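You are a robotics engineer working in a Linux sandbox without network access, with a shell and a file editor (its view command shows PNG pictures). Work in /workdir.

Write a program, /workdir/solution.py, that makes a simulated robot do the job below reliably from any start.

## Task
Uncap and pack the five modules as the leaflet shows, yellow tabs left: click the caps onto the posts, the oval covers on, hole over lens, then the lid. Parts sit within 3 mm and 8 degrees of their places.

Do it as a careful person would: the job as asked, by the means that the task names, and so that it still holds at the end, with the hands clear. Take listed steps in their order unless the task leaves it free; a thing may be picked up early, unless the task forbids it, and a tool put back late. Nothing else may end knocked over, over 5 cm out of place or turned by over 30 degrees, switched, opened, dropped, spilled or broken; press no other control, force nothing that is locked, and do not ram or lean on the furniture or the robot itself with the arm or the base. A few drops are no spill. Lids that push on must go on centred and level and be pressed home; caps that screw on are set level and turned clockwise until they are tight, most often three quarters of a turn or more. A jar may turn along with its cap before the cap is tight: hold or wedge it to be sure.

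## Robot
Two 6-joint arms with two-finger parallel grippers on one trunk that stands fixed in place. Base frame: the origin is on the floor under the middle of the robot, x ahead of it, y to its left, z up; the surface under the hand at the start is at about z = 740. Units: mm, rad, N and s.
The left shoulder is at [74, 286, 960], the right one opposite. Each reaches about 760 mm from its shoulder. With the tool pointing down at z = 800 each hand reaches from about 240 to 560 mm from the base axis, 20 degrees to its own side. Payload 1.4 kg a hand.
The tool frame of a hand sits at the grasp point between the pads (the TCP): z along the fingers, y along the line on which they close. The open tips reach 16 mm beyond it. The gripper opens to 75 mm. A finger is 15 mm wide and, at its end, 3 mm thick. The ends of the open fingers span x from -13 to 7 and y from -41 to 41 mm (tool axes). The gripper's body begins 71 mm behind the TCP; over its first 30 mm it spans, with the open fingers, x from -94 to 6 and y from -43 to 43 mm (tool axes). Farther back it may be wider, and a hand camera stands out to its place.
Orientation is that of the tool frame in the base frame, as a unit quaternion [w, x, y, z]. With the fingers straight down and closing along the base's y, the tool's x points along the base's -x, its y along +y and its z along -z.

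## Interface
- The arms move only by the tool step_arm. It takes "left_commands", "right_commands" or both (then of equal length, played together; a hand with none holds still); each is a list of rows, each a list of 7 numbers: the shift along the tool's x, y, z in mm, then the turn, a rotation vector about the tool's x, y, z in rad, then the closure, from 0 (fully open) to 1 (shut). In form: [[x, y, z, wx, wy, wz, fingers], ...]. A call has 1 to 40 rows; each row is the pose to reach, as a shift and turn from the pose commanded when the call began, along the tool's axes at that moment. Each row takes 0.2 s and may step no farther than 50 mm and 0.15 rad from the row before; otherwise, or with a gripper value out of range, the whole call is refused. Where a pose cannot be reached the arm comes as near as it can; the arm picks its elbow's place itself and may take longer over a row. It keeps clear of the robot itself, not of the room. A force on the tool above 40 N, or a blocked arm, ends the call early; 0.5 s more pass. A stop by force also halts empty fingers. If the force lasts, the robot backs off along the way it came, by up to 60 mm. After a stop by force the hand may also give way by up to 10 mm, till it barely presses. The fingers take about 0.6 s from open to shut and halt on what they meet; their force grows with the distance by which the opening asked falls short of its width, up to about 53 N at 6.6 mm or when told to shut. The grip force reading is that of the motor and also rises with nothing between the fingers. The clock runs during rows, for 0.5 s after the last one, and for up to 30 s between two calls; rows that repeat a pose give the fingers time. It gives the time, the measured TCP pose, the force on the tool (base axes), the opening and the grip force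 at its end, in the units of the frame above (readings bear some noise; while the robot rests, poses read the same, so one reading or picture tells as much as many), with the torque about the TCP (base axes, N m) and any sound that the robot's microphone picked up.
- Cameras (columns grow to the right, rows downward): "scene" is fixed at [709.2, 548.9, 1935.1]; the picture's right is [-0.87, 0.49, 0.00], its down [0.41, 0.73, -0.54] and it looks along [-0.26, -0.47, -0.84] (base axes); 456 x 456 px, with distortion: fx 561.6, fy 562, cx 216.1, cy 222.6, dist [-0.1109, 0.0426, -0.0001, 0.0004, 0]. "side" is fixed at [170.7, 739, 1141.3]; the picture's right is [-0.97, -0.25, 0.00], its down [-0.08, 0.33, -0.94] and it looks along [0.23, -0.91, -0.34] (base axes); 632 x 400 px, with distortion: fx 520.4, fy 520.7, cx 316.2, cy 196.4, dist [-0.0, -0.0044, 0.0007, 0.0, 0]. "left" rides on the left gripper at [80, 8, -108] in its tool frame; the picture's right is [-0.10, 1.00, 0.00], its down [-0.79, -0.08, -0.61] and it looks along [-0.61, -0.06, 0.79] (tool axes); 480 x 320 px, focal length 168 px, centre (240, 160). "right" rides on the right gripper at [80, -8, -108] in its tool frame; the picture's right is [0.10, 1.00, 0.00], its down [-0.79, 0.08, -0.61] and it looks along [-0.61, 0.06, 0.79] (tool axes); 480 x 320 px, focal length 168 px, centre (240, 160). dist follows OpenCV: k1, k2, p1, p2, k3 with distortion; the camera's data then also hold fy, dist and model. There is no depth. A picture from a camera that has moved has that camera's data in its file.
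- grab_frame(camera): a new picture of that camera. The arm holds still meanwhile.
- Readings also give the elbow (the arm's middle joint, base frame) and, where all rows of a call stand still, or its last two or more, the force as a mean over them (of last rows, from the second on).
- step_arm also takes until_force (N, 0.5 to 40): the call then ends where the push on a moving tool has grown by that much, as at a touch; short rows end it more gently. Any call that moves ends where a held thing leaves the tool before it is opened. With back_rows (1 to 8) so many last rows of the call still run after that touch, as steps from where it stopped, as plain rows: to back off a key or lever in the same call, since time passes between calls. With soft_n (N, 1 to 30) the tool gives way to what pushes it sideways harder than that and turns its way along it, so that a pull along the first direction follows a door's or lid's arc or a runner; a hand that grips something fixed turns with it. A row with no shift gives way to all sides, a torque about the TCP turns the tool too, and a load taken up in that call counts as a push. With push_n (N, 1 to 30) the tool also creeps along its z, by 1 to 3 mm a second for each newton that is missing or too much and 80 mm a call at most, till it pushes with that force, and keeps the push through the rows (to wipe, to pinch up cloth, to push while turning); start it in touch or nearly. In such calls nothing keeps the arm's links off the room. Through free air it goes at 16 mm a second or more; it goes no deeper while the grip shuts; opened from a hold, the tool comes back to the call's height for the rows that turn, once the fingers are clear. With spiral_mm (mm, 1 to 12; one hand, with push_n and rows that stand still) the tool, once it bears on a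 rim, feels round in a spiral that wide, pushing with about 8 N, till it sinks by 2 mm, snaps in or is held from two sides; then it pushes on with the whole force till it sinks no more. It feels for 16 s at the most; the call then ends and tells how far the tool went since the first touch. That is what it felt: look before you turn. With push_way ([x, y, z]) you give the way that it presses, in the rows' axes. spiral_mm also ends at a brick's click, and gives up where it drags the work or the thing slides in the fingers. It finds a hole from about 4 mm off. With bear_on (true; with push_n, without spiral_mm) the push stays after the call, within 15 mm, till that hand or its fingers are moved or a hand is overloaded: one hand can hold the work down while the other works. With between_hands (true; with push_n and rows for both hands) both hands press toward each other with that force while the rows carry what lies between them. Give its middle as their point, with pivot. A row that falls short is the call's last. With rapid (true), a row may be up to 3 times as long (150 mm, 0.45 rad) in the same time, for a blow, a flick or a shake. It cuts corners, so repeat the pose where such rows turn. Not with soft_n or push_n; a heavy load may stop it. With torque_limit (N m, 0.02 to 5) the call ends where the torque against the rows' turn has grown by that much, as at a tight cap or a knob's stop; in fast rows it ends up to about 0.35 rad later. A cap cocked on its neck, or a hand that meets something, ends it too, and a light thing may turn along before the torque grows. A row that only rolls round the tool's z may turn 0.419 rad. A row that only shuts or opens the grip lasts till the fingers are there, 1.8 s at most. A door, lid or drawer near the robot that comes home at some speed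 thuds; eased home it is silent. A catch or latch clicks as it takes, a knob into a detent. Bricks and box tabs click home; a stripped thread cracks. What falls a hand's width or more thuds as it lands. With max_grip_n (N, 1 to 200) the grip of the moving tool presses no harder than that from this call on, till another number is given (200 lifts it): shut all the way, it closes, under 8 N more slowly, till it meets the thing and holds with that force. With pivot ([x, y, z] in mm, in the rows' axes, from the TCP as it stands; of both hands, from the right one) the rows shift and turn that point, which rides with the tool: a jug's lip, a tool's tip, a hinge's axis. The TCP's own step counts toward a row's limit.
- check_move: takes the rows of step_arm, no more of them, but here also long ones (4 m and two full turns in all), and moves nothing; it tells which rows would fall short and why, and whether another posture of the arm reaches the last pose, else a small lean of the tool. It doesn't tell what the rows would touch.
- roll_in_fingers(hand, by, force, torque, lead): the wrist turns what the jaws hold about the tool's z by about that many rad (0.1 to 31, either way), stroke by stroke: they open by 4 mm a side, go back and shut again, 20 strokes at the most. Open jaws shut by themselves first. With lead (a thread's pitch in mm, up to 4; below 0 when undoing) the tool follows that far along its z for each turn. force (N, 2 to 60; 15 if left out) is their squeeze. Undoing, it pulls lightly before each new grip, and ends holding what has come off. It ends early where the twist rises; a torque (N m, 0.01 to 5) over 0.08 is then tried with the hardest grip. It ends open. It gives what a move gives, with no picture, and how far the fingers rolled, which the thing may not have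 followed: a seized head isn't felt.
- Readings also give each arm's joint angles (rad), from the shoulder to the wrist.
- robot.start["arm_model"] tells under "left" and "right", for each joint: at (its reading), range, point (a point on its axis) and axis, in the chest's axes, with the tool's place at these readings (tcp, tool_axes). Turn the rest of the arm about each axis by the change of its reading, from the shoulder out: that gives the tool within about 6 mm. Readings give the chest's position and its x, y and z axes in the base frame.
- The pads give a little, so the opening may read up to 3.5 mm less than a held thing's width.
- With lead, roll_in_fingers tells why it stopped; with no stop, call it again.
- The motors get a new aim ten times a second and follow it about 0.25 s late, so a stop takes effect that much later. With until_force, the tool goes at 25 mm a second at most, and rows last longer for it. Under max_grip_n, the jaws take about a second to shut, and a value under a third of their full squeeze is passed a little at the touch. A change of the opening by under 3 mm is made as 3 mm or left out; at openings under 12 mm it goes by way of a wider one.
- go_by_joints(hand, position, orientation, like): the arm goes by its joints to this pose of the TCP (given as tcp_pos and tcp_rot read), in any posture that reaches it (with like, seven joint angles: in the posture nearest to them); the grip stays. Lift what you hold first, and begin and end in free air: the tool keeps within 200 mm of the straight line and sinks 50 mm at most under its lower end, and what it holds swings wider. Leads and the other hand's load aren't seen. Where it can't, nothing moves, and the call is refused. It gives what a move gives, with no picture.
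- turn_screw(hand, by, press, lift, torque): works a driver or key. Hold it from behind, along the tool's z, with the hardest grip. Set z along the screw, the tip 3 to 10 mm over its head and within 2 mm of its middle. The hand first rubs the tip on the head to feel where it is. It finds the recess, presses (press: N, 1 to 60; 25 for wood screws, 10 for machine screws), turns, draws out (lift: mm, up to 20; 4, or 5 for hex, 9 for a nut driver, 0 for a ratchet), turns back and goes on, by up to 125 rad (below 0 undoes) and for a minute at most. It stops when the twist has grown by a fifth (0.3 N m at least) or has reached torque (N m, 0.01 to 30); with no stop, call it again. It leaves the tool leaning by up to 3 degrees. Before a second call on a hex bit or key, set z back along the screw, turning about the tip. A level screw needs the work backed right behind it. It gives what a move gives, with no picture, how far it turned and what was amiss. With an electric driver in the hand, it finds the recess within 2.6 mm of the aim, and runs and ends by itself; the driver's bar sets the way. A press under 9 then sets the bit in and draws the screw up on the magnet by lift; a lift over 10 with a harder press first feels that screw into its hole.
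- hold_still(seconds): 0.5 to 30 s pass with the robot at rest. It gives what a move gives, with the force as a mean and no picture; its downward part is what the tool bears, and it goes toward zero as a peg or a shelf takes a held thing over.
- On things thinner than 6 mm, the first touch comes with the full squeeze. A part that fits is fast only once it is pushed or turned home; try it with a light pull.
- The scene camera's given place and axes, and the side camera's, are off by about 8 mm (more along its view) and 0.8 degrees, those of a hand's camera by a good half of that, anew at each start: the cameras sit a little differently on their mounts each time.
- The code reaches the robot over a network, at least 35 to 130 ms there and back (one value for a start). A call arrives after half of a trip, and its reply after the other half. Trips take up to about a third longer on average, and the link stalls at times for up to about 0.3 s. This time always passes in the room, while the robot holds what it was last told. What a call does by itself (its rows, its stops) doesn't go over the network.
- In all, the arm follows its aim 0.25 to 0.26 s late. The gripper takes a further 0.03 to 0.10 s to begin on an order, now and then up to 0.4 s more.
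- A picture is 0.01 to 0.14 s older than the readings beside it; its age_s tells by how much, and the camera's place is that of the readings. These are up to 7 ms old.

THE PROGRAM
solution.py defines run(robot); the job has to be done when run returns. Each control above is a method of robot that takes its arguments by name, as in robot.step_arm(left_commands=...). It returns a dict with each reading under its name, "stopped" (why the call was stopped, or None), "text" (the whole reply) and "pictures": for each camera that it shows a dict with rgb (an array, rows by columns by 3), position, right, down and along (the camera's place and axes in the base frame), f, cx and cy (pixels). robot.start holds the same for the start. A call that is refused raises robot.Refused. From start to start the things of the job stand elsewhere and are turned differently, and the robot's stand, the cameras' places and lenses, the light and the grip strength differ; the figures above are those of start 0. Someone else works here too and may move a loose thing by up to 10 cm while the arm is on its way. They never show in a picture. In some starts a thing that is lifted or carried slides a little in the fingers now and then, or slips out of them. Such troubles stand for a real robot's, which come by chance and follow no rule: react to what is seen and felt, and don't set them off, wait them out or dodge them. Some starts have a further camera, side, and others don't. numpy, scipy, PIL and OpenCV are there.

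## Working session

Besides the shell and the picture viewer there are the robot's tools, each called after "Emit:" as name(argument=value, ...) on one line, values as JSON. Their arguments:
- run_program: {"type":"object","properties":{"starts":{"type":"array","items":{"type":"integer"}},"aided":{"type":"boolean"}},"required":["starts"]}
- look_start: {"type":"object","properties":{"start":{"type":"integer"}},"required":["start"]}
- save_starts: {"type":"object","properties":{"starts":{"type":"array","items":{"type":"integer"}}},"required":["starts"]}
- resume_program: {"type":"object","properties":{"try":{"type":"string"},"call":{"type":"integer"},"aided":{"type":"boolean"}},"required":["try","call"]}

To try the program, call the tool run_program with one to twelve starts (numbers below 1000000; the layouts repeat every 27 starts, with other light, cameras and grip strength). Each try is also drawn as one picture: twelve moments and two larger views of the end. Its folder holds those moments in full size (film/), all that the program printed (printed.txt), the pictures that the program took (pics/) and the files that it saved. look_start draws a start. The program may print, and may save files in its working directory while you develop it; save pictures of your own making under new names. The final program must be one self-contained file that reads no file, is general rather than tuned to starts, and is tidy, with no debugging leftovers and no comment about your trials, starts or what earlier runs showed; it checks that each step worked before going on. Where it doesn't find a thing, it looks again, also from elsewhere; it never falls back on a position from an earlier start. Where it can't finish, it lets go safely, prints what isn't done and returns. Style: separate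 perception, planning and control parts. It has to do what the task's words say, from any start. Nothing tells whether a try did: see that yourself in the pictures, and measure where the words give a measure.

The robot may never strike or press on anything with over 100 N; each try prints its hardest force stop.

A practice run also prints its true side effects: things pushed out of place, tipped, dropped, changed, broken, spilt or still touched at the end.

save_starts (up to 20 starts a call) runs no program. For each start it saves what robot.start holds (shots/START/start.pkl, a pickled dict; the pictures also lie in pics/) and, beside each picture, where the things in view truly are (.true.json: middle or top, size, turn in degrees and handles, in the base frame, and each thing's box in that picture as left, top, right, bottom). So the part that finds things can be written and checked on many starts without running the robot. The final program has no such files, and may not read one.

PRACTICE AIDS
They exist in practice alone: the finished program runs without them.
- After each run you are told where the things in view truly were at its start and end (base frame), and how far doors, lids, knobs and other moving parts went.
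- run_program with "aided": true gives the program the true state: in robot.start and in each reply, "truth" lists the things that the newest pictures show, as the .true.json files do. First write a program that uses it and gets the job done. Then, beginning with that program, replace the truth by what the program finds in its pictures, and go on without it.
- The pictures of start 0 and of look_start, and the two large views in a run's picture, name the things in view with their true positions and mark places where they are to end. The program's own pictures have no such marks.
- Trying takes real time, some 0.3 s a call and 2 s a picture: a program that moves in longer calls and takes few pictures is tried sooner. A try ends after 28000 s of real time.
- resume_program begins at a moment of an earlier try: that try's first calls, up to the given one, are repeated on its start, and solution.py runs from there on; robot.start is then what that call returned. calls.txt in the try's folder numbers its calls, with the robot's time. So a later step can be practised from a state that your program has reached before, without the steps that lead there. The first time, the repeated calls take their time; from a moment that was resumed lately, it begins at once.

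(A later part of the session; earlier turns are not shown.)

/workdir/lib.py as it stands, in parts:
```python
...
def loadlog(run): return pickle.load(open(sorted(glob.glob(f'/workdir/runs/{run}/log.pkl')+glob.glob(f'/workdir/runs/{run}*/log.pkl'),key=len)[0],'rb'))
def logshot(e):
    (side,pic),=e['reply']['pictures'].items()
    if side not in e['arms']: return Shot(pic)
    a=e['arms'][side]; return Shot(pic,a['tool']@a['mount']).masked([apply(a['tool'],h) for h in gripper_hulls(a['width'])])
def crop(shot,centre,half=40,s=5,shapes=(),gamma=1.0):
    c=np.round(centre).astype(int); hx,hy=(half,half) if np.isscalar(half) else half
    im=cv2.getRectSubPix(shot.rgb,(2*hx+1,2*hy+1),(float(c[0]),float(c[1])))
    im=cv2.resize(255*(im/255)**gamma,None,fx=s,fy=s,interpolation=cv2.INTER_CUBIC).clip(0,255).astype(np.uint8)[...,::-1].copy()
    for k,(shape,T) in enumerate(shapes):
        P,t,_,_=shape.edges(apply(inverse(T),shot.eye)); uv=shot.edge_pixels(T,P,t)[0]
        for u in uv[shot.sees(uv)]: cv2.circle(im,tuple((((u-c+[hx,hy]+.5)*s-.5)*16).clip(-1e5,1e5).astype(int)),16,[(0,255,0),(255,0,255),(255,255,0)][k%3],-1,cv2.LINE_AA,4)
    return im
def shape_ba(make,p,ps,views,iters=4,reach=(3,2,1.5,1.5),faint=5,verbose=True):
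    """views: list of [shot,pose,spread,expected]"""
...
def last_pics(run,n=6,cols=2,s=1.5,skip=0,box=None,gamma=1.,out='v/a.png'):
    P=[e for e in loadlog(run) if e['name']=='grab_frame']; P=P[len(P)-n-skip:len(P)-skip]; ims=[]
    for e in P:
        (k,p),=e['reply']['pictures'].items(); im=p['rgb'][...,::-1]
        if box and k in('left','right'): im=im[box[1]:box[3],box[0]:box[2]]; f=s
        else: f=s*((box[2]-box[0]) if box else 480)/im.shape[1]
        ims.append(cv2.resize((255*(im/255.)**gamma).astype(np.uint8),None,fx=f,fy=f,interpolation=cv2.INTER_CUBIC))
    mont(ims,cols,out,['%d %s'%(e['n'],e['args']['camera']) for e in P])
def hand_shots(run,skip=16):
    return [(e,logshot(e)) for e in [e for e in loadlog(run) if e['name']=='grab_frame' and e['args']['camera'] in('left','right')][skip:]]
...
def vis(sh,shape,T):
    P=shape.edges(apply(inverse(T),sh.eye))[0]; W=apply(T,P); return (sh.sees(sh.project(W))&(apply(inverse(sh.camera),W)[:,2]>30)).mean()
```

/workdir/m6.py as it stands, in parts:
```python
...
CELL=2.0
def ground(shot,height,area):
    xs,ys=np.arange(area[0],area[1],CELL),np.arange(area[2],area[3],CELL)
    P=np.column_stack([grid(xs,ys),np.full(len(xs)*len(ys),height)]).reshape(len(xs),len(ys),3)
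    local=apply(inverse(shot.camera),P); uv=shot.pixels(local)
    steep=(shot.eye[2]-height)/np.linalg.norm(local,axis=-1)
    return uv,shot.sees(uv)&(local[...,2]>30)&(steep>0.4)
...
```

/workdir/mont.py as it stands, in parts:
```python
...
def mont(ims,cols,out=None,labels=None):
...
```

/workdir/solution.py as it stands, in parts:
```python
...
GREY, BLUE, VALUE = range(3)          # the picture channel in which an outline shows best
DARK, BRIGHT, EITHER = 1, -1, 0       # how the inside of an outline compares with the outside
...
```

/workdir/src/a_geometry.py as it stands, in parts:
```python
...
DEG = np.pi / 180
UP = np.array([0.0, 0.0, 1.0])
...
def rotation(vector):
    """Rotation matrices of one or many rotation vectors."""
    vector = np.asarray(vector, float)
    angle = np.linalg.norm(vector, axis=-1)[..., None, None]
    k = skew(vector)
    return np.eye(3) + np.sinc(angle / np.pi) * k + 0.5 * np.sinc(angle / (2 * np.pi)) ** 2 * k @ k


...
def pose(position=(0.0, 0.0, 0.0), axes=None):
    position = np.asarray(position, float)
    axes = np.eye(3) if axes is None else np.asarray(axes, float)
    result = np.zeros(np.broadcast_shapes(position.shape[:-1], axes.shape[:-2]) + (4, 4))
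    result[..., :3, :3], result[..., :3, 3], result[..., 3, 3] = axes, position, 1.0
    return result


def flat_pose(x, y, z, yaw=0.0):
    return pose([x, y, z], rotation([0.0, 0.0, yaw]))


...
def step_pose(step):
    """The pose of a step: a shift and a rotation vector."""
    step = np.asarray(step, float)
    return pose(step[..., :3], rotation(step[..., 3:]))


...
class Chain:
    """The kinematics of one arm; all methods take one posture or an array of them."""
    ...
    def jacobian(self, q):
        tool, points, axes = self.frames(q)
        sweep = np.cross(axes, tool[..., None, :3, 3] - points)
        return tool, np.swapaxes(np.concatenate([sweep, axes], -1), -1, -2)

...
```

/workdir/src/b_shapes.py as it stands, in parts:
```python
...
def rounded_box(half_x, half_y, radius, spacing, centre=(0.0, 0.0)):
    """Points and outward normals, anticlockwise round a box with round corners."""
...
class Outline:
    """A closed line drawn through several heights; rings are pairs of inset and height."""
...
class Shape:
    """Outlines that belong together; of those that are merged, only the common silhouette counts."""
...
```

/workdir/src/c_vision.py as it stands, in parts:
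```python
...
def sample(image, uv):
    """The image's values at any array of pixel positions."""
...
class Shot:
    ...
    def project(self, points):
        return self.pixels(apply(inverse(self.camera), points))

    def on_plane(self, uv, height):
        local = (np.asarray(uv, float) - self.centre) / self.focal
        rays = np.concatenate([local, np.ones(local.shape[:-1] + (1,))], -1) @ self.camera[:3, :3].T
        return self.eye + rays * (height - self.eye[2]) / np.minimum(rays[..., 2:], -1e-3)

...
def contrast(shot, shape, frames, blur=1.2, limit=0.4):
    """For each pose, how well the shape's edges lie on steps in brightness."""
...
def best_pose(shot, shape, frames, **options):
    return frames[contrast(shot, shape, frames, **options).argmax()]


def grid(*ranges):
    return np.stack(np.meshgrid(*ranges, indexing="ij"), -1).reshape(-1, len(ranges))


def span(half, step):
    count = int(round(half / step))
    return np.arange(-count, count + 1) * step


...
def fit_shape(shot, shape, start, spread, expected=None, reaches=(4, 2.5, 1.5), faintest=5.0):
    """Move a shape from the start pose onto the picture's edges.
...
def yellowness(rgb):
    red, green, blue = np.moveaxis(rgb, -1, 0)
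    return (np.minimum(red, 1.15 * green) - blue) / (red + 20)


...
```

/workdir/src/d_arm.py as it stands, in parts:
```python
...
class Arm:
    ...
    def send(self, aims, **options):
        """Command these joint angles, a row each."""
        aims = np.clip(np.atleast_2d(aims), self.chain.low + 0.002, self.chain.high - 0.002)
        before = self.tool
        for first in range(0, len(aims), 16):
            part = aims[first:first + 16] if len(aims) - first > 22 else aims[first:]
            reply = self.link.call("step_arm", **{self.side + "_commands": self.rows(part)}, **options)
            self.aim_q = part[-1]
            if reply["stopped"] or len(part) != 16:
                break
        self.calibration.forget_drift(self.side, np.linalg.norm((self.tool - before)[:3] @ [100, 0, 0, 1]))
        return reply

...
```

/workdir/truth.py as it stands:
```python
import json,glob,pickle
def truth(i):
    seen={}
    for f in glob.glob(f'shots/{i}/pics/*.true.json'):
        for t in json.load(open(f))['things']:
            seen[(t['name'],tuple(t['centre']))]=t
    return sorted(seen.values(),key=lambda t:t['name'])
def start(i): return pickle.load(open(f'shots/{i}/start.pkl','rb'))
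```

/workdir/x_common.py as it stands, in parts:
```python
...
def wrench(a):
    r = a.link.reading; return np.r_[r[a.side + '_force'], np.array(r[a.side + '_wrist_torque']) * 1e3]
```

View /workdir/v/a.png

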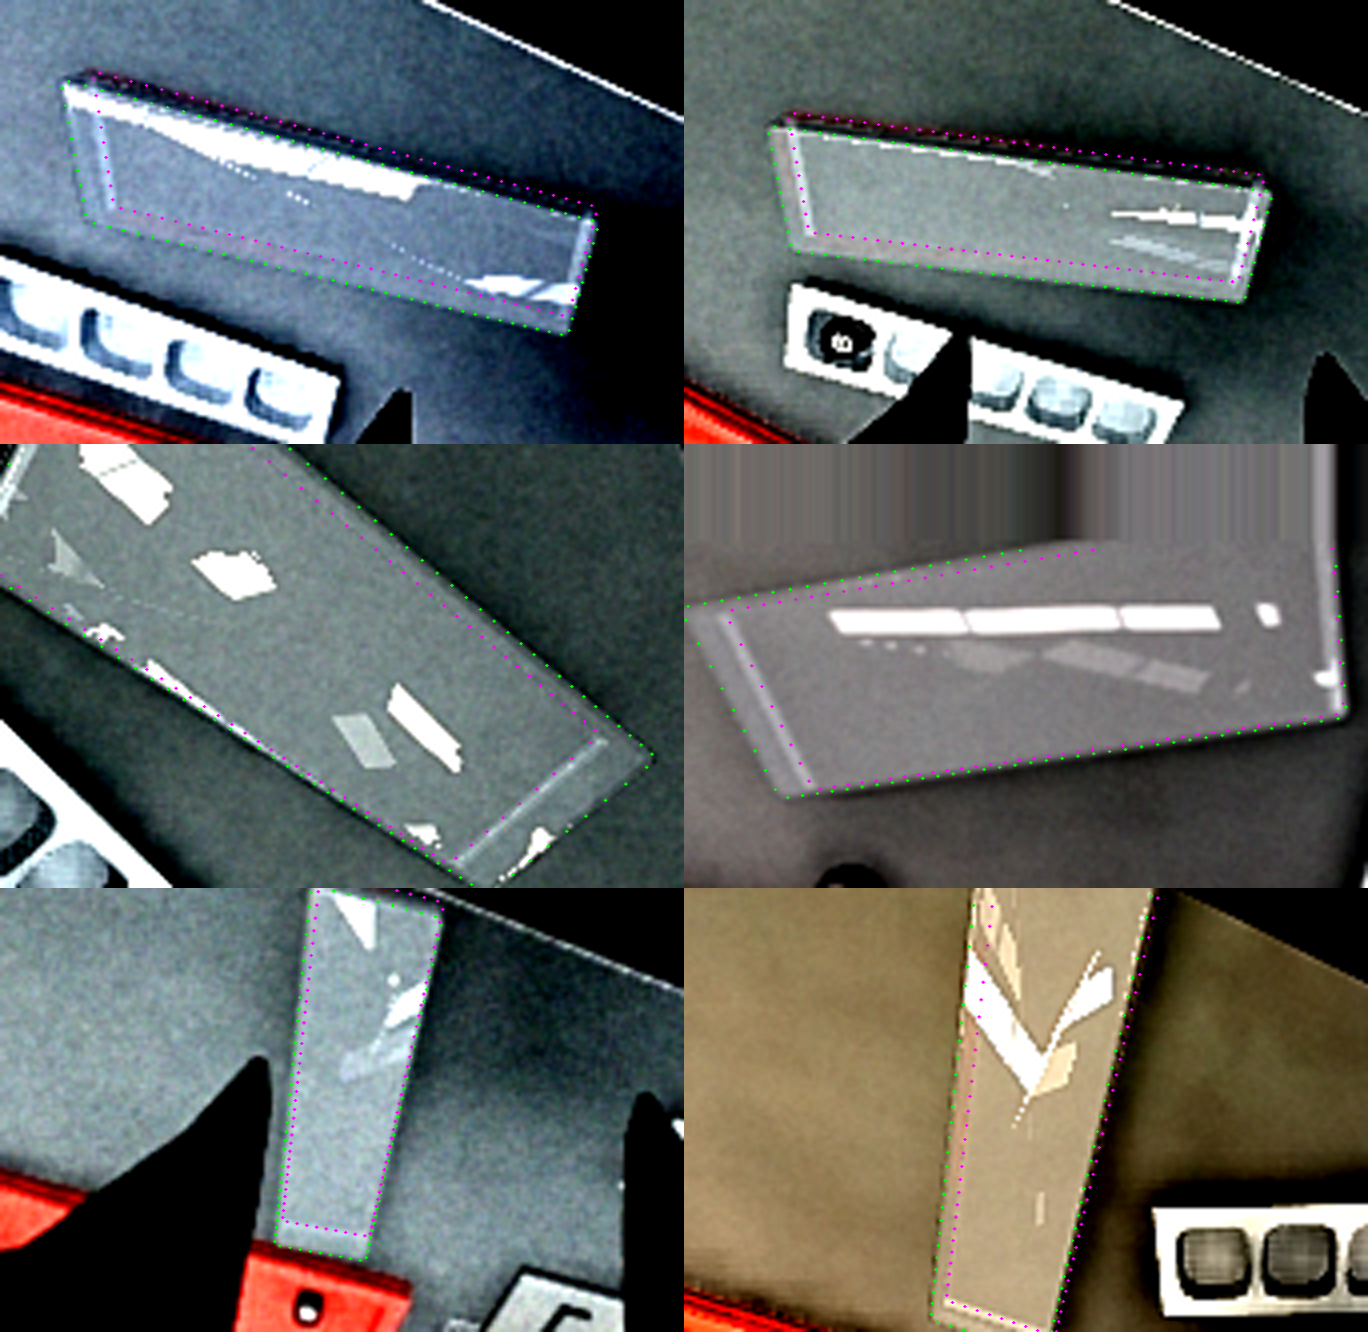

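```bash
cd /workdir && cat > m8.py <<'E'
from m6 import *
def redness(rgb): return (rgb[...,0]-rgb[...,1])/(rgb[...,0]+20)
def mt(p): return Shape(Outline(rounded_box(p[0],p[1],0,8),[(0,p[2]),(0,0)],RED,BRIGHT))
area=(120,720,-600,620); ims=[]; VV={0:[],1:[]}
for i in(1,2,7,10,22):
    S=[sh for e,sh in hand_shots('018_start%d'%i)]; tot=cnt=0
    for sh in S[:11]:
        uv,seen=ground(sh,756,area); tot=tot+(redness(sample(sh.rgb,uv))>.25)*seen; cnt=cnt+seen
    m=(tot>.5*cnt)&(cnt>0); m=cv2.morphologyEx(m.astype(np.uint8),cv2.MORPH_OPEN,np.ones((5,5)))
    for c in cv2.findContours(m,cv2.RETR_EXTERNAL,cv2.CHAIN_APPROX_NONE)[0]:
        if cv2.contourArea(c)<3000: continue
        (x,y),(w,h),a=cv2.minAreaRect((c[:,0,::-1]*CELL+[area[0],area[2]]).astype(np.float32))
        if w<h: w,h,a=h,w,a+90
        print(i,np.round([x,y,w,h,a])); T=flat_pose(x,y,740,a*DEG)
        for sh in S:
            if vis(sh,mt([w/2,h/2,16]),T)>.6 and np.linalg.norm(sh.eye-T[:3,3])<350: VV[int(y>0)].append([sh,T,[3,3,1,.004,.004,.02],T,w/2,h/2])
for k,V in VV.items():
    p=shape_ba(mt,[np.median([v[4] for v in V]),np.median([v[5] for v in V]),16],[3,3,4],V,6,reach=(6,4,2,1.5)); print(len(V))
    ims+=[crop(v[0],v[0].project(v[1][:3,3]),(130,85),2,[(mt(p),v[1]),(Shape(Outline(rounded_box(p[0]-10,p[1]-10,0,8),[(0,p[2])],RED,BRIGHT)),v[1])]) for v in V[::len(V)//3][:3]]
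for i in (0,17,25): ims.append(cv2.resize(start(i)['pictures']['scene']['rgb'][...,::-1],(521,521)))
mont(ims[:6],3,'v/b.png'); mont(ims[6:],3,'v/c.png'); cv2.imwrite('v/a.png',np.vstack([cv2.imread('v/b.png')[:,:1560],cv2.imread('v/c.png')[:,:1560]]))
E
python3 m8.py
```

```text
1 [ 466. -405.  238.  148.   90.]
1 [334. 154. 242. 233.   4.]
2 [ 501. -354.  241.  147.   70.]
2 [473. 317. 242. 222.   2.]
7 [ 427. -361.  238.  142.   90.]
7 [316. 200. 246. 242.  20.]
10 [ 526. -367.  242.  149.   87.]
10 [450. 249. 244. 240. 173.]
22 [ 510. -316.  236.  144.   90.]
22 [404. 301. 246. 225. 169.]
0 [118.73  73.8   13.95] mad 0.21 share 0.68
5 [118.58  73.56  14.13] mad 0.16 share 0.70
  sd [0.28 0.26 0.45]
37
0 [117.94 108.71  14.93] mad 0.60 share 0.64
5 [121.16 111.29   6.87] mad 0.17 share 0.95
  sd [0.67 0.56 1.29]
6
```

View /workdir/v/a.png

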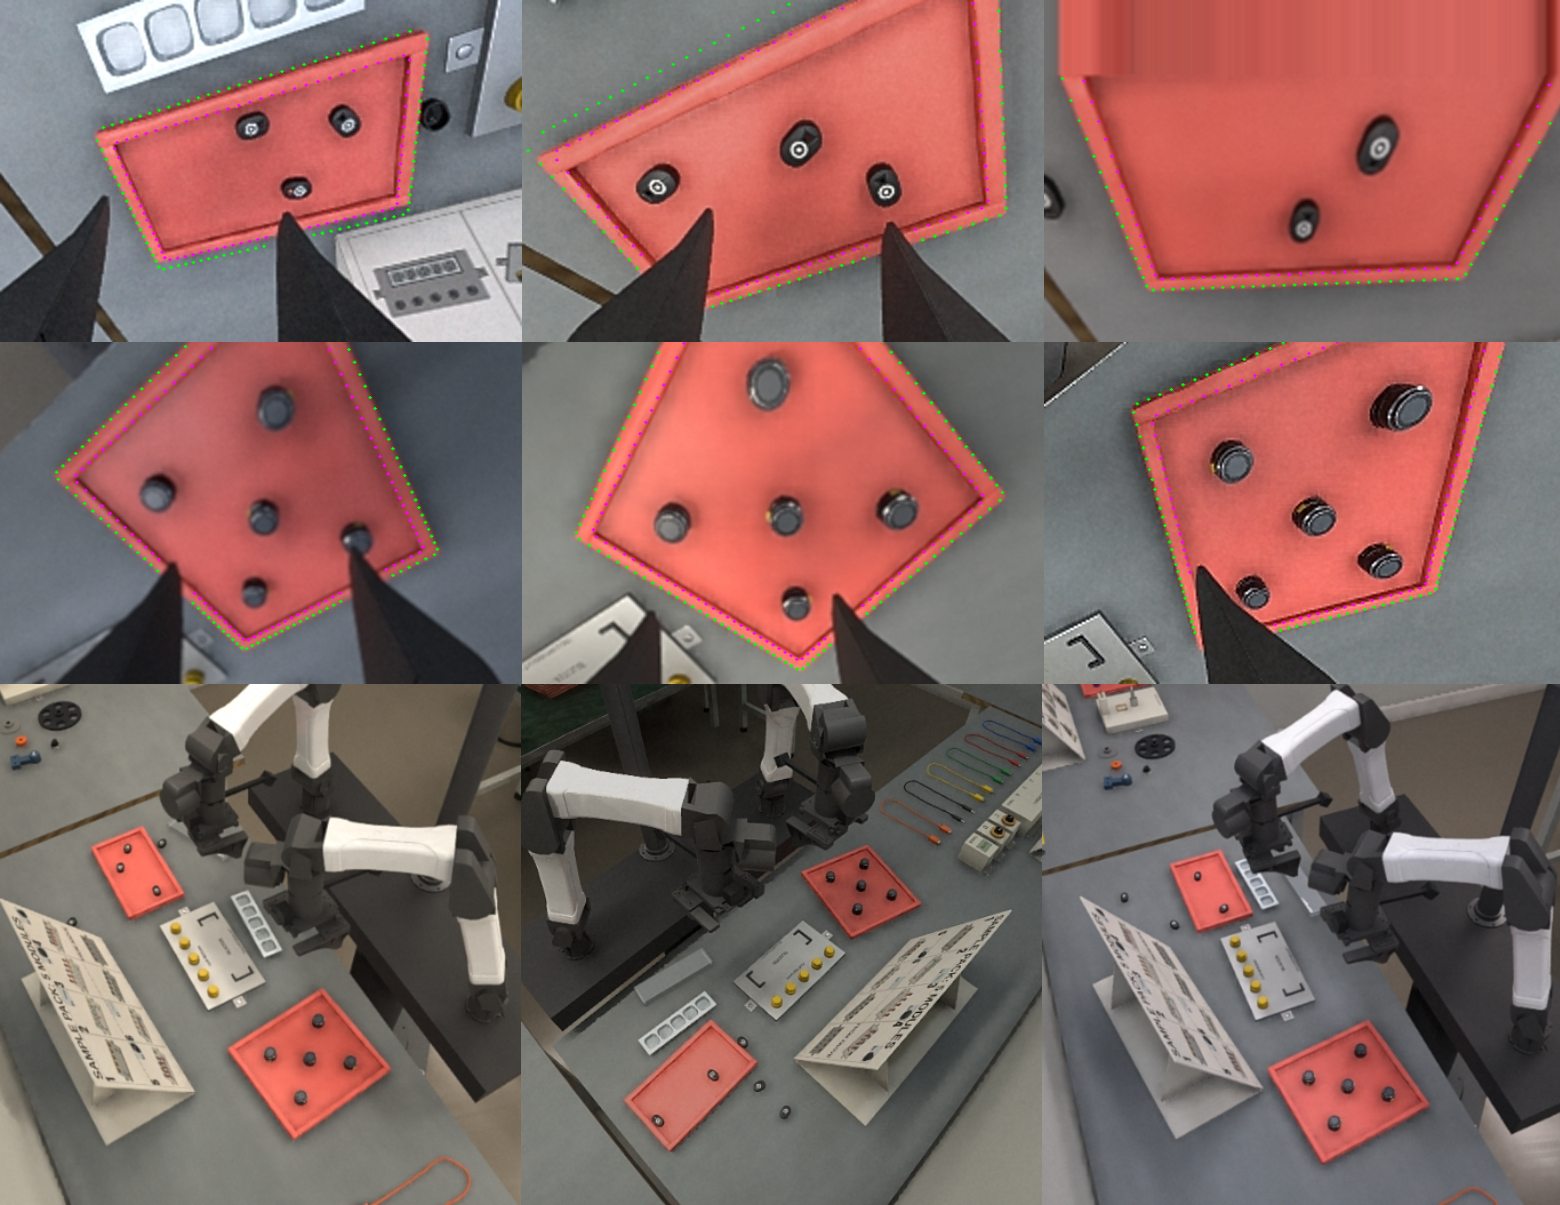

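```bash
cd /workdir && cat > m9.py <<'E'
from m6 import *
S=dict((e['n'],sh) for e,sh in hand_shots('018_start1')); sh=S[60]
a,b=sh.on_plane([71,43],740),sh.on_plane([353,122],740); u=(b-a)/np.linalg.norm(b-a)
r=np.r_[([79,260]-sh.centre)/sh.focal,1]@sh.camera[:3,:3].T; c=sh.eye+r*((a-sh.eye)@u)/(r@u)
print(a,b,np.linalg.norm(b-a),c,np.linalg.norm(c-a),np.arctan2(np.hypot(*(c-a)[:2]),(c-a)[2])/DEG)
class Card:
    def __init__(s,p): s.p=p; s.corners=np.array([[0,-p[0],0],[0,p[0],0],[p[1],p[0],p[2]],[p[1],-p[0],p[2]]])[::-1]
    def edges(s,eye):
        P=[];t=[]
        for a,b in zip(s.corners,np.roll(s.corners,-1,0)): P+=[a+(b-a)*(k+.5)/20 for k in range(20)]; t+=[(b-a)/np.linalg.norm(b-a)]*20
        return np.array(P),np.array(t),np.full(80,GREY),np.full(80,BRIGHT)
p=[np.linalg.norm(b-a)/2,np.hypot(*(c-a)[:2]),(c-a)[2]]
V=[]
for i in(1,2,7,10,22):
    H=hand_shots('018_start%d'%i,0); px,py=H[-1][0]['plate'][:2,3]; shots=[sh for e,sh in H]
    g=grid(np.arange(50,220,5.),np.arange(-120,121,10.),np.arange(-20,21,2)*DEG); G=pose(np.c_[px+g[:,0],py+g[:,1],g[:,0]*0+740],rotation(np.outer(g[:,2],UP)))
    t0=time.time() if 0 else 0
    sc=sum(contrast(sh,Card(p),G,blur=3,limit=.2) for sh in shots[:27:3]); T=G[sc.argmax()]; print(i,g[sc.argmax()]/[1,1,DEG],sc.max())
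    for sh in shots:
        if vis(sh,Card(p),T)>.45:
            f=fit_shape(sh,Card(p),T,[6,10,2,.004,.004,.03],reaches=(8,5,3,2))
            if f.share>.5: V.append([sh,f.pose,[6,10,2,.004,.004,.03],T])
p=shape_ba(Card,p,[5,10,10],V,6,reach=(5,3,2,1.5)); print(len(V))
ims=[crop(v[0],[240,160],(239,159),1,[(Card(p),v[1])]) for v in V[::len(V)//6][:6]]
def mt(p): return Shape(Outline(rounded_box(p[0],p[1],0,8),[(0,p[2]),(0,0)],RED,BRIGHT),Outline(rounded_box(p[0]-p[3],p[1]-p[3],0,8),[(0,p[2])],RED,DARK,))
for k,d in enumerate(({1:(466,-405,90),2:(501,-354,70),7:(427,-361,90),10:(526,-367,87),22:(510,-316,90)},{1:(334,154,0),2:(473,317,0),7:(316,200,20),10:(450,249,170),22:(404,301,166)})):
    V=[]; p=[118,[66,109][k],16,10]
    for i,(x,y,a) in d.items():
        T=flat_pose(x,y,740,a*DEG)
        for e,sh in hand_shots('018_start%d'%i):
            if vis(sh,mt(p),T)>.55 and np.linalg.norm(sh.eye-T[:3,3])<380:
                V.append([sh,best_pose(sh,mt(p),T@step_pose(grid(span(10,2),span(10,2),[0],[0],[0],span(.06,.02)))),[8,8,1,.004,.004,.05],T])
    p=shape_ba(mt,p,[3,3,4,2],V,6,reach=(3,2,1.5),faint=8); print(len(V))
    ims+=[crop(v[0],v[0].project(v[1][:3,3]),(119,79),2,[(mt(p),v[1])]) for v in V[::len(V)//3][:3]]
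mont(ims,3,'v/a.png')
E
python3 m9.py
```

```text
[ 576.34 -353.18  740.  ] [572.8   74.38 740.  ] 427.57410661831466 [ 726.83 -351.93 1005.2 ] 304.9240226672817 29.574108588609036
1 [105. -20.   2.] 0.8253449837366741
2 [185.  50.   2.] 0.8614577996212502
7 [205.   0.  -2.] 0.748196258544922
10 [150.  70.  12.] 0.8417543435096742
22 [110.  50.   0.] 0.8858992408343725
0 [211.66 151.78 261.73] mad 0.14 share 0.92
5 [211.84 152.38 261.76] mad 0.09 share 0.91
  sd [0.63 0.86 0.89]
14
0 [116.82  66.    16.92   9.98] mad 0.48 share 0.71
5 [115.93  66.    18.02  10.07] mad 0.32 share 0.75
  sd [0.06 3.   0.11 0.02]
42
0 [118.61 108.96  13.14  10.07] mad 0.26 share 0.90
5 [119.31 109.41  11.81  10.16] mad 0.22 share 0.92
  sd [0.21 0.17 0.27 0.04]
14
```

View /workdir/v/a.png

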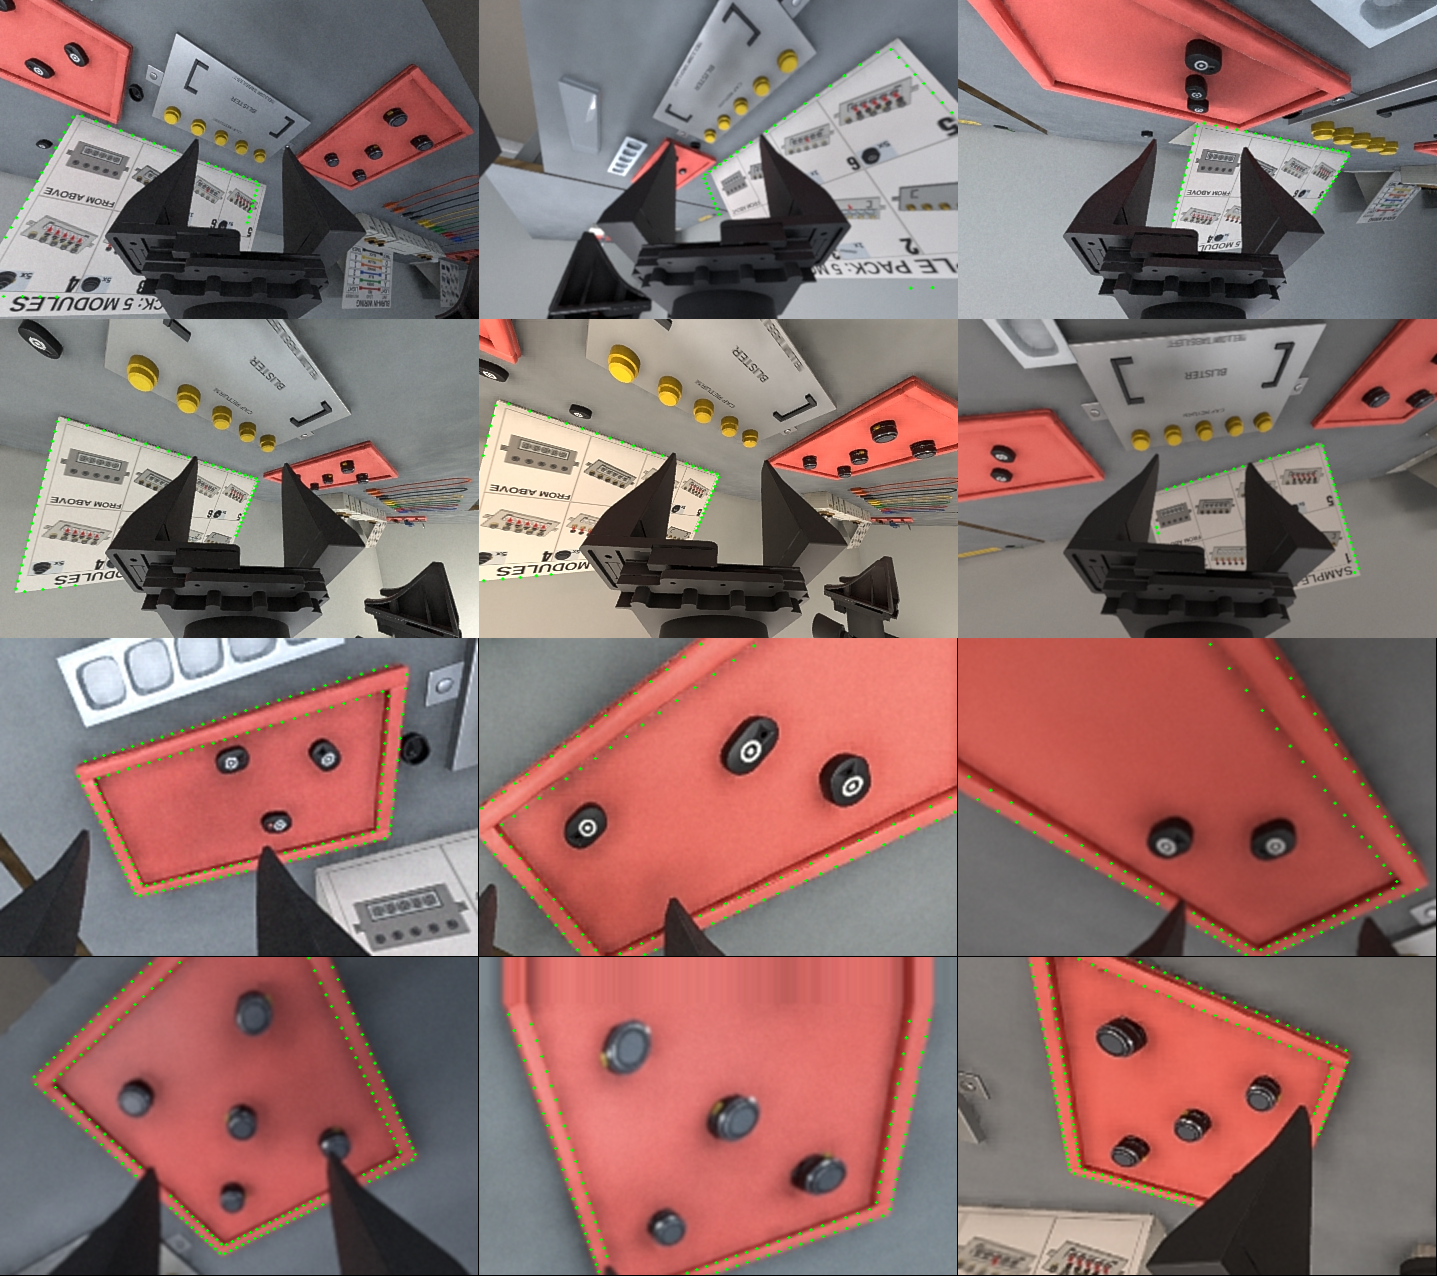

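```bash
cd /workdir && cat > m10.py <<'E'
from m6 import *
def mt(p): return Shape(Outline(rounded_box(p[0],p[1],0,9.3),[(0,p[2]),(0,0)],RED,BRIGHT),Outline(rounded_box(p[0]-p[3],p[1]-p[3],0,9.3),[(0,p[2])],RED,DARK,))
for k,d in enumerate(({1:(466,-405,90),2:(501,-354,70),7:(427,-361,90),10:(526,-367,87),22:(510,-316,90)},)):
  for i,(x,y,a) in d.items():
    V=[]; p=[118,68,14,10]
    T=flat_pose(x,y,740,a*DEG)
    for e,sh in hand_shots('018_start%d'%i):
        if vis(sh,mt(p),T)>.5 and np.linalg.norm(sh.eye-T[:3,3])<380:
            V.append([sh,best_pose(sh,mt(p),T@step_pose(grid(span(10,2),span(10,2),[0],[0],[0],span(.06,.02))),blur=2),[8,8,1,.004,.004,.05],T])
    p=shape_ba(mt,p,[3,3,4,2],V,8,reach=(5,4,3,2,1.5),faint=8,verbose=False); print(i,len(V),p)
E
python3 m10.py
```

```text
1 10 [118.17  68.36  13.3   10.37]
2 9 [120.91  70.33  10.97  10.9 ]
7 7 [120.76  69.91  11.17  11.29]
10 8 [120.75  70.03  11.83  10.8 ]
22 11 [119.14  68.89  12.65  10.44]
```

```bash
cd /workdir && cat > k6.py <<'E'
from lib import *
K=np.array([80,80,80,10,10,10.])*1e3
for run,i in(('018_start1',1),('018_start7',7),('013_start24',24)):
  for side in('left','right'):
    ch=Chain(start(i),side); X=[];Y=[]
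    for e in loadlog(run):
        r=e['reply']
        if e['name']=='step_arm' and side+'_commands' in e['args']:
            a=e['arms'][side]; w=np.r_[r[side+'_force'],np.array(r[side+'_wrist_torque'])*1e3]
            X.append(ch.jacobian(a['q'])[1].T@w/K*1e3); Y.append((a['aim']-a['q'])*1e3)
    X,Y=np.array(X),np.array(Y)
    if len(X)>5: print(run,side,len(X),'slope',np.array([np.polyfit(X[:,j],Y[:,j],1)[0] for j in range(6)]),'mean',(X+Y).mean(0),'sd',(X+Y).std(0))
for e in loadlog('013')+loadlog('012'):
    if e['reply'].get('heard'): print(e['n'],repr(e['reply']['heard']))
print([k for k in e['reply']])
P=[e for e in loadlog('012') if e['name']=='grab_frame' and 'right' in e['reply']['pictures']][-6:]
L=loadlog('012'); 
ims=[]
for e in P:
    sh=logshot(e); M=e['arms']['left']['tool']; y=yellowness(sh.rgb); y[:60]=0; y[200:]=0; y[:,:190]=0; y[:,290:]=0
    j,i=np.unravel_index(cv2.GaussianBlur(y,(0,0),3).argmax(),y.shape); ims.append(crop(sh,[i,j],24,5,(),.7))
mont(ims,6,'v/a.png')
E
python3 k6.py
```

```text
018_start1 left 15 slope [ 34.39 -23.53  18.73  -1.22  -0.95   4.5 ] mean [102.22  13.26 -24.62  -3.52  -1.42  44.82] sd [507.01 418.51 607.6  204.    33.25 602.95]
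018_start1 right 26 slope [ 54.72 -14.8   14.14  -2.14  -4.42  46.29] mean [39.95  8.26 -8.84 13.6  -0.49 11.91] sd [418.61 265.16 365.88 458.89 229.32 805.15]
018_start7 left 15 slope [-51.88 -21.8   11.16  -0.59  -0.88  11.84] mean [ 97.11  17.95 -22.26 -27.83  -7.84  38.41] sd [521.93 240.39 314.37 330.11  26.69 591.03]
018_start7 right 22 slope [ 48.96 -18.57  15.24  -1.19  -0.02  45.24] mean [ 56.65   6.76 -12.39  15.87  -4.79  21.91] sd [402.92 342.54 452.53 304.33 130.44 831.7 ]
013_start24 left 22 slope [-1.21 -0.89  1.18 -1.3  -0.06 10.1 ] mean [-13.9    9.95  25.18   4.96 -42.05  38.47] sd [ 77.14  34.99 138.82 185.41 226.88 164.56]
100 'snap'
75 'pop'
['stopped', 'text', 'taken', 'truth', 'pictures']
```

View /workdir/v/a.png

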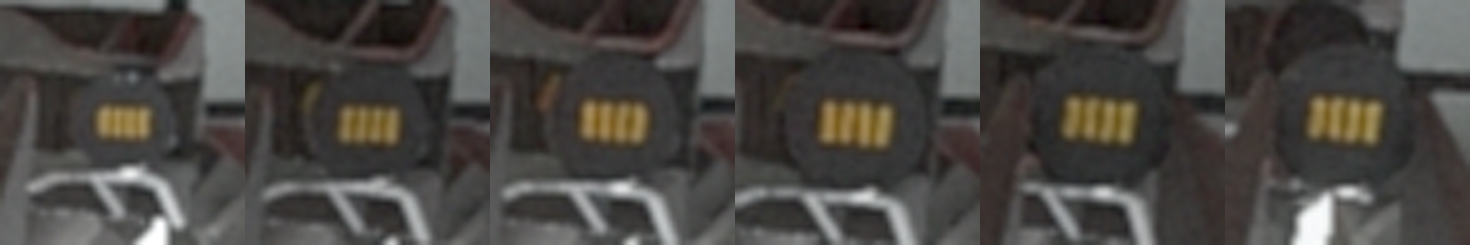

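```bash
cd /workdir && cat > k6.py <<'E'
from lib import *
K=np.array([80,80,80,10,10,10.])*1e3
for run,i in(('018_start1',1),('018_start7',7),('013_start24',24)):
  for side in('left','right'):
    ch=Chain(start(i),side); X=[];Y=[]; L=loadlog(run)
    for e,f in zip(L,L[1:]):
        r=e['reply']
        if e['name']=='step_arm' and side+'_commands' in e['args']:
            a=e['arms'][side]; w=np.r_[r[side+'_force'],np.array(r[side+'_wrist_torque'])*1e3]
            X.append(ch.jacobian(a['q'])[1].T@w/K*1e3); Y.append((f['arms'][side]['aim']-a['q'])*1e3)
    X,Y=np.array(X),np.array(Y)
    if len(X)>5: print(run,side,len(X),'slope',np.array([np.polyfit(X[:,j],Y[:,j],1)[0] for j in range(6)]),'mean',(X+Y).mean(0),'sd',(X+Y).std(0))
E
python3 k6.py
```

```text
018_start1 left 15 slope [-0.95  2.65 -0.94  0.09  0.27 -0.25] mean [-1.19 -2.26 -5.54 -6.29  0.63 -3.73] sd [  6.64  41.94  19.92 168.8   15.93  17.44]
018_start1 right 26 slope [-1.03  1.89 -0.97  0.18 -0.1  -0.78] mean [-1.64  1.5   0.2   9.7   1.32  2.15] sd [ 5.18 26.55  7.75 99.94 17.15 10.93]
018_start7 left 15 slope [-0.32  3.34 -0.9   0.08 -1.31 -0.35] mean [  0.56  -6.26  -3.73 -27.17  -6.54  -2.63] sd [  6.09  34.39   8.3  120.58  13.34  15.77]
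018_start7 right 22 slope [-1.52  3.36 -1.06  0.14 -0.4  -0.4 ] mean [-1.18  2.19 -2.35 12.28 -2.86  3.04] sd [  7.77  33.51  11.67 126.65  14.27  13.61]
013_start24 left 22 slope [-0.07 -0.97 -0.99 -0.06 -0.72 -0.24] mean [ 2.83 15.69  1.35 37.93  7.61  3.02] sd [ 3.88 11.04  5.72 59.02 11.13  4.43]
```

```bash
cd /workdir && cat > k6.py <<'E'
from lib import *
K=np.array([80,80,80,10,10,10.])*1e3
for run,i in(('018_start1',1),('018_start7',7),('018_start22',22),('015_start24',24)):
  for side in('left','right'):
    ch=Chain(start(i),side); X=[];Y=[]; L=loadlog(run)
    for e,f in zip(L,L[1:]):
        r=e['reply']; c=e['args'].get(side+'_commands')
        if c and len(c)>1 and c[-1]==c[-2]:
            a=e['arms'][side]; w=np.r_[r[side+'_force'],np.array(r[side+'_wrist_torque'])*1e3]
            X.append(ch.jacobian(a['q'])[1].T@w/K*1e3); Y.append((f['arms'][side]['aim']-a['q'])*1e3)
    X,Y=np.array(X),np.array(Y)
    if len(X)>5: print(run,side,len(X),'slope',np.array([np.polyfit(X[:,j],Y[:,j],1)[0] for j in range(6)]),'mean',(X+Y).mean(0),'sd',(X+Y).std(0))
print(np.c_[X,Y][:6])
E
python3 k6.py
```

```text
018_start1 left 14 slope [-0.84  2.65 -0.89  0.08  0.23 -0.18] mean [ -1.52  -6.35  -1.63 -13.9   -0.54  -1.89] sd [  6.75  40.43  13.98 172.22  15.85  16.6 ]
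018_start1 right 25 slope [-1.09  1.77 -0.96  0.18 -0.11 -0.85] mean [-1.36  3.08  0.16 15.9   0.87  1.02] sd [ 5.08 25.84  7.91 96.89 17.33  9.55]
018_start7 left 14 slope [-0.54  3.54 -0.94  0.08 -1.29 -0.36] mean [ -0.23  -3.16  -2.98 -16.73  -6.06  -0.9 ] sd [  5.52  33.51   8.08 118.07  13.68  14.87]
018_start7 right 21 slope [-1.48  3.29 -1.06  0.14 -0.39 -0.47] mean [-0.67  4.4  -2.39 21.01 -2.09  1.54] sd [  7.6   32.69  11.95 123.    14.15  12.01]
018_start22 left 14 slope [-0.29  3.1  -0.9   0.14 -0.41  0.42] mean [ -2.83 -14.95   0.37 -38.07   1.42   1.26] sd [  8.14  36.63   6.95 144.99  13.53  16.61]
018_start22 right 25 slope [-0.54  2.81 -0.87  0.11 -0.48 -0.67] mean [-0.74  2.36  3.76 34.35 -2.62  0.63] sd [  4.9   32.56   6.94 126.57  14.16  12.75]
015_start24 left 19 slope [-0.2  -2.37 -1.43  0.18 -0.12  0.07] mean [-1.07 -2.04  1.69 -5.6  19.43  4.02] sd [ 6.2  17.4   8.46 45.09 26.72 15.27]
015_start24 right 6 slope [-1.16 -2.25 -1.76 -0.1  -0.1  -0.54] mean [ 4.08 -1.57 -7.28  6.93 -8.54 14.16] sd [ 3.   12.43 10.54 30.57 19.56 19.41]
[[ -0.78  -7.87   2.96  -8.44 -43.11  12.89   7.15  26.19 -19.84   3.46  14.84 -21.27]
 [ -0.96  13.05   8.31  31.65   6.87 -14.98   7.91 -25.18 -20.41  12.76  10.92  15.  ]
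 [  0.48  13.33  10.96  42.97  -1.19  -1.17   3.75 -22.08 -15.2    4.59   9.29  13.16]
 [  3.97  -7.5   -6.32 -26.47  -5.32  -2.18  -5.75  16.9   18.89 -11.95 -12.58  11.67]
 [  9.72   0.95  10.73  32.13 -20.64   7.28  -3.64  -0.07 -14.76 -27.34 -14.23  45.64]
 [  3.16   5.88   3.25 -30.23 -15.88  -1.54  -0.53 -23.04 -22.26  18.48  19.76  20.44]]
```

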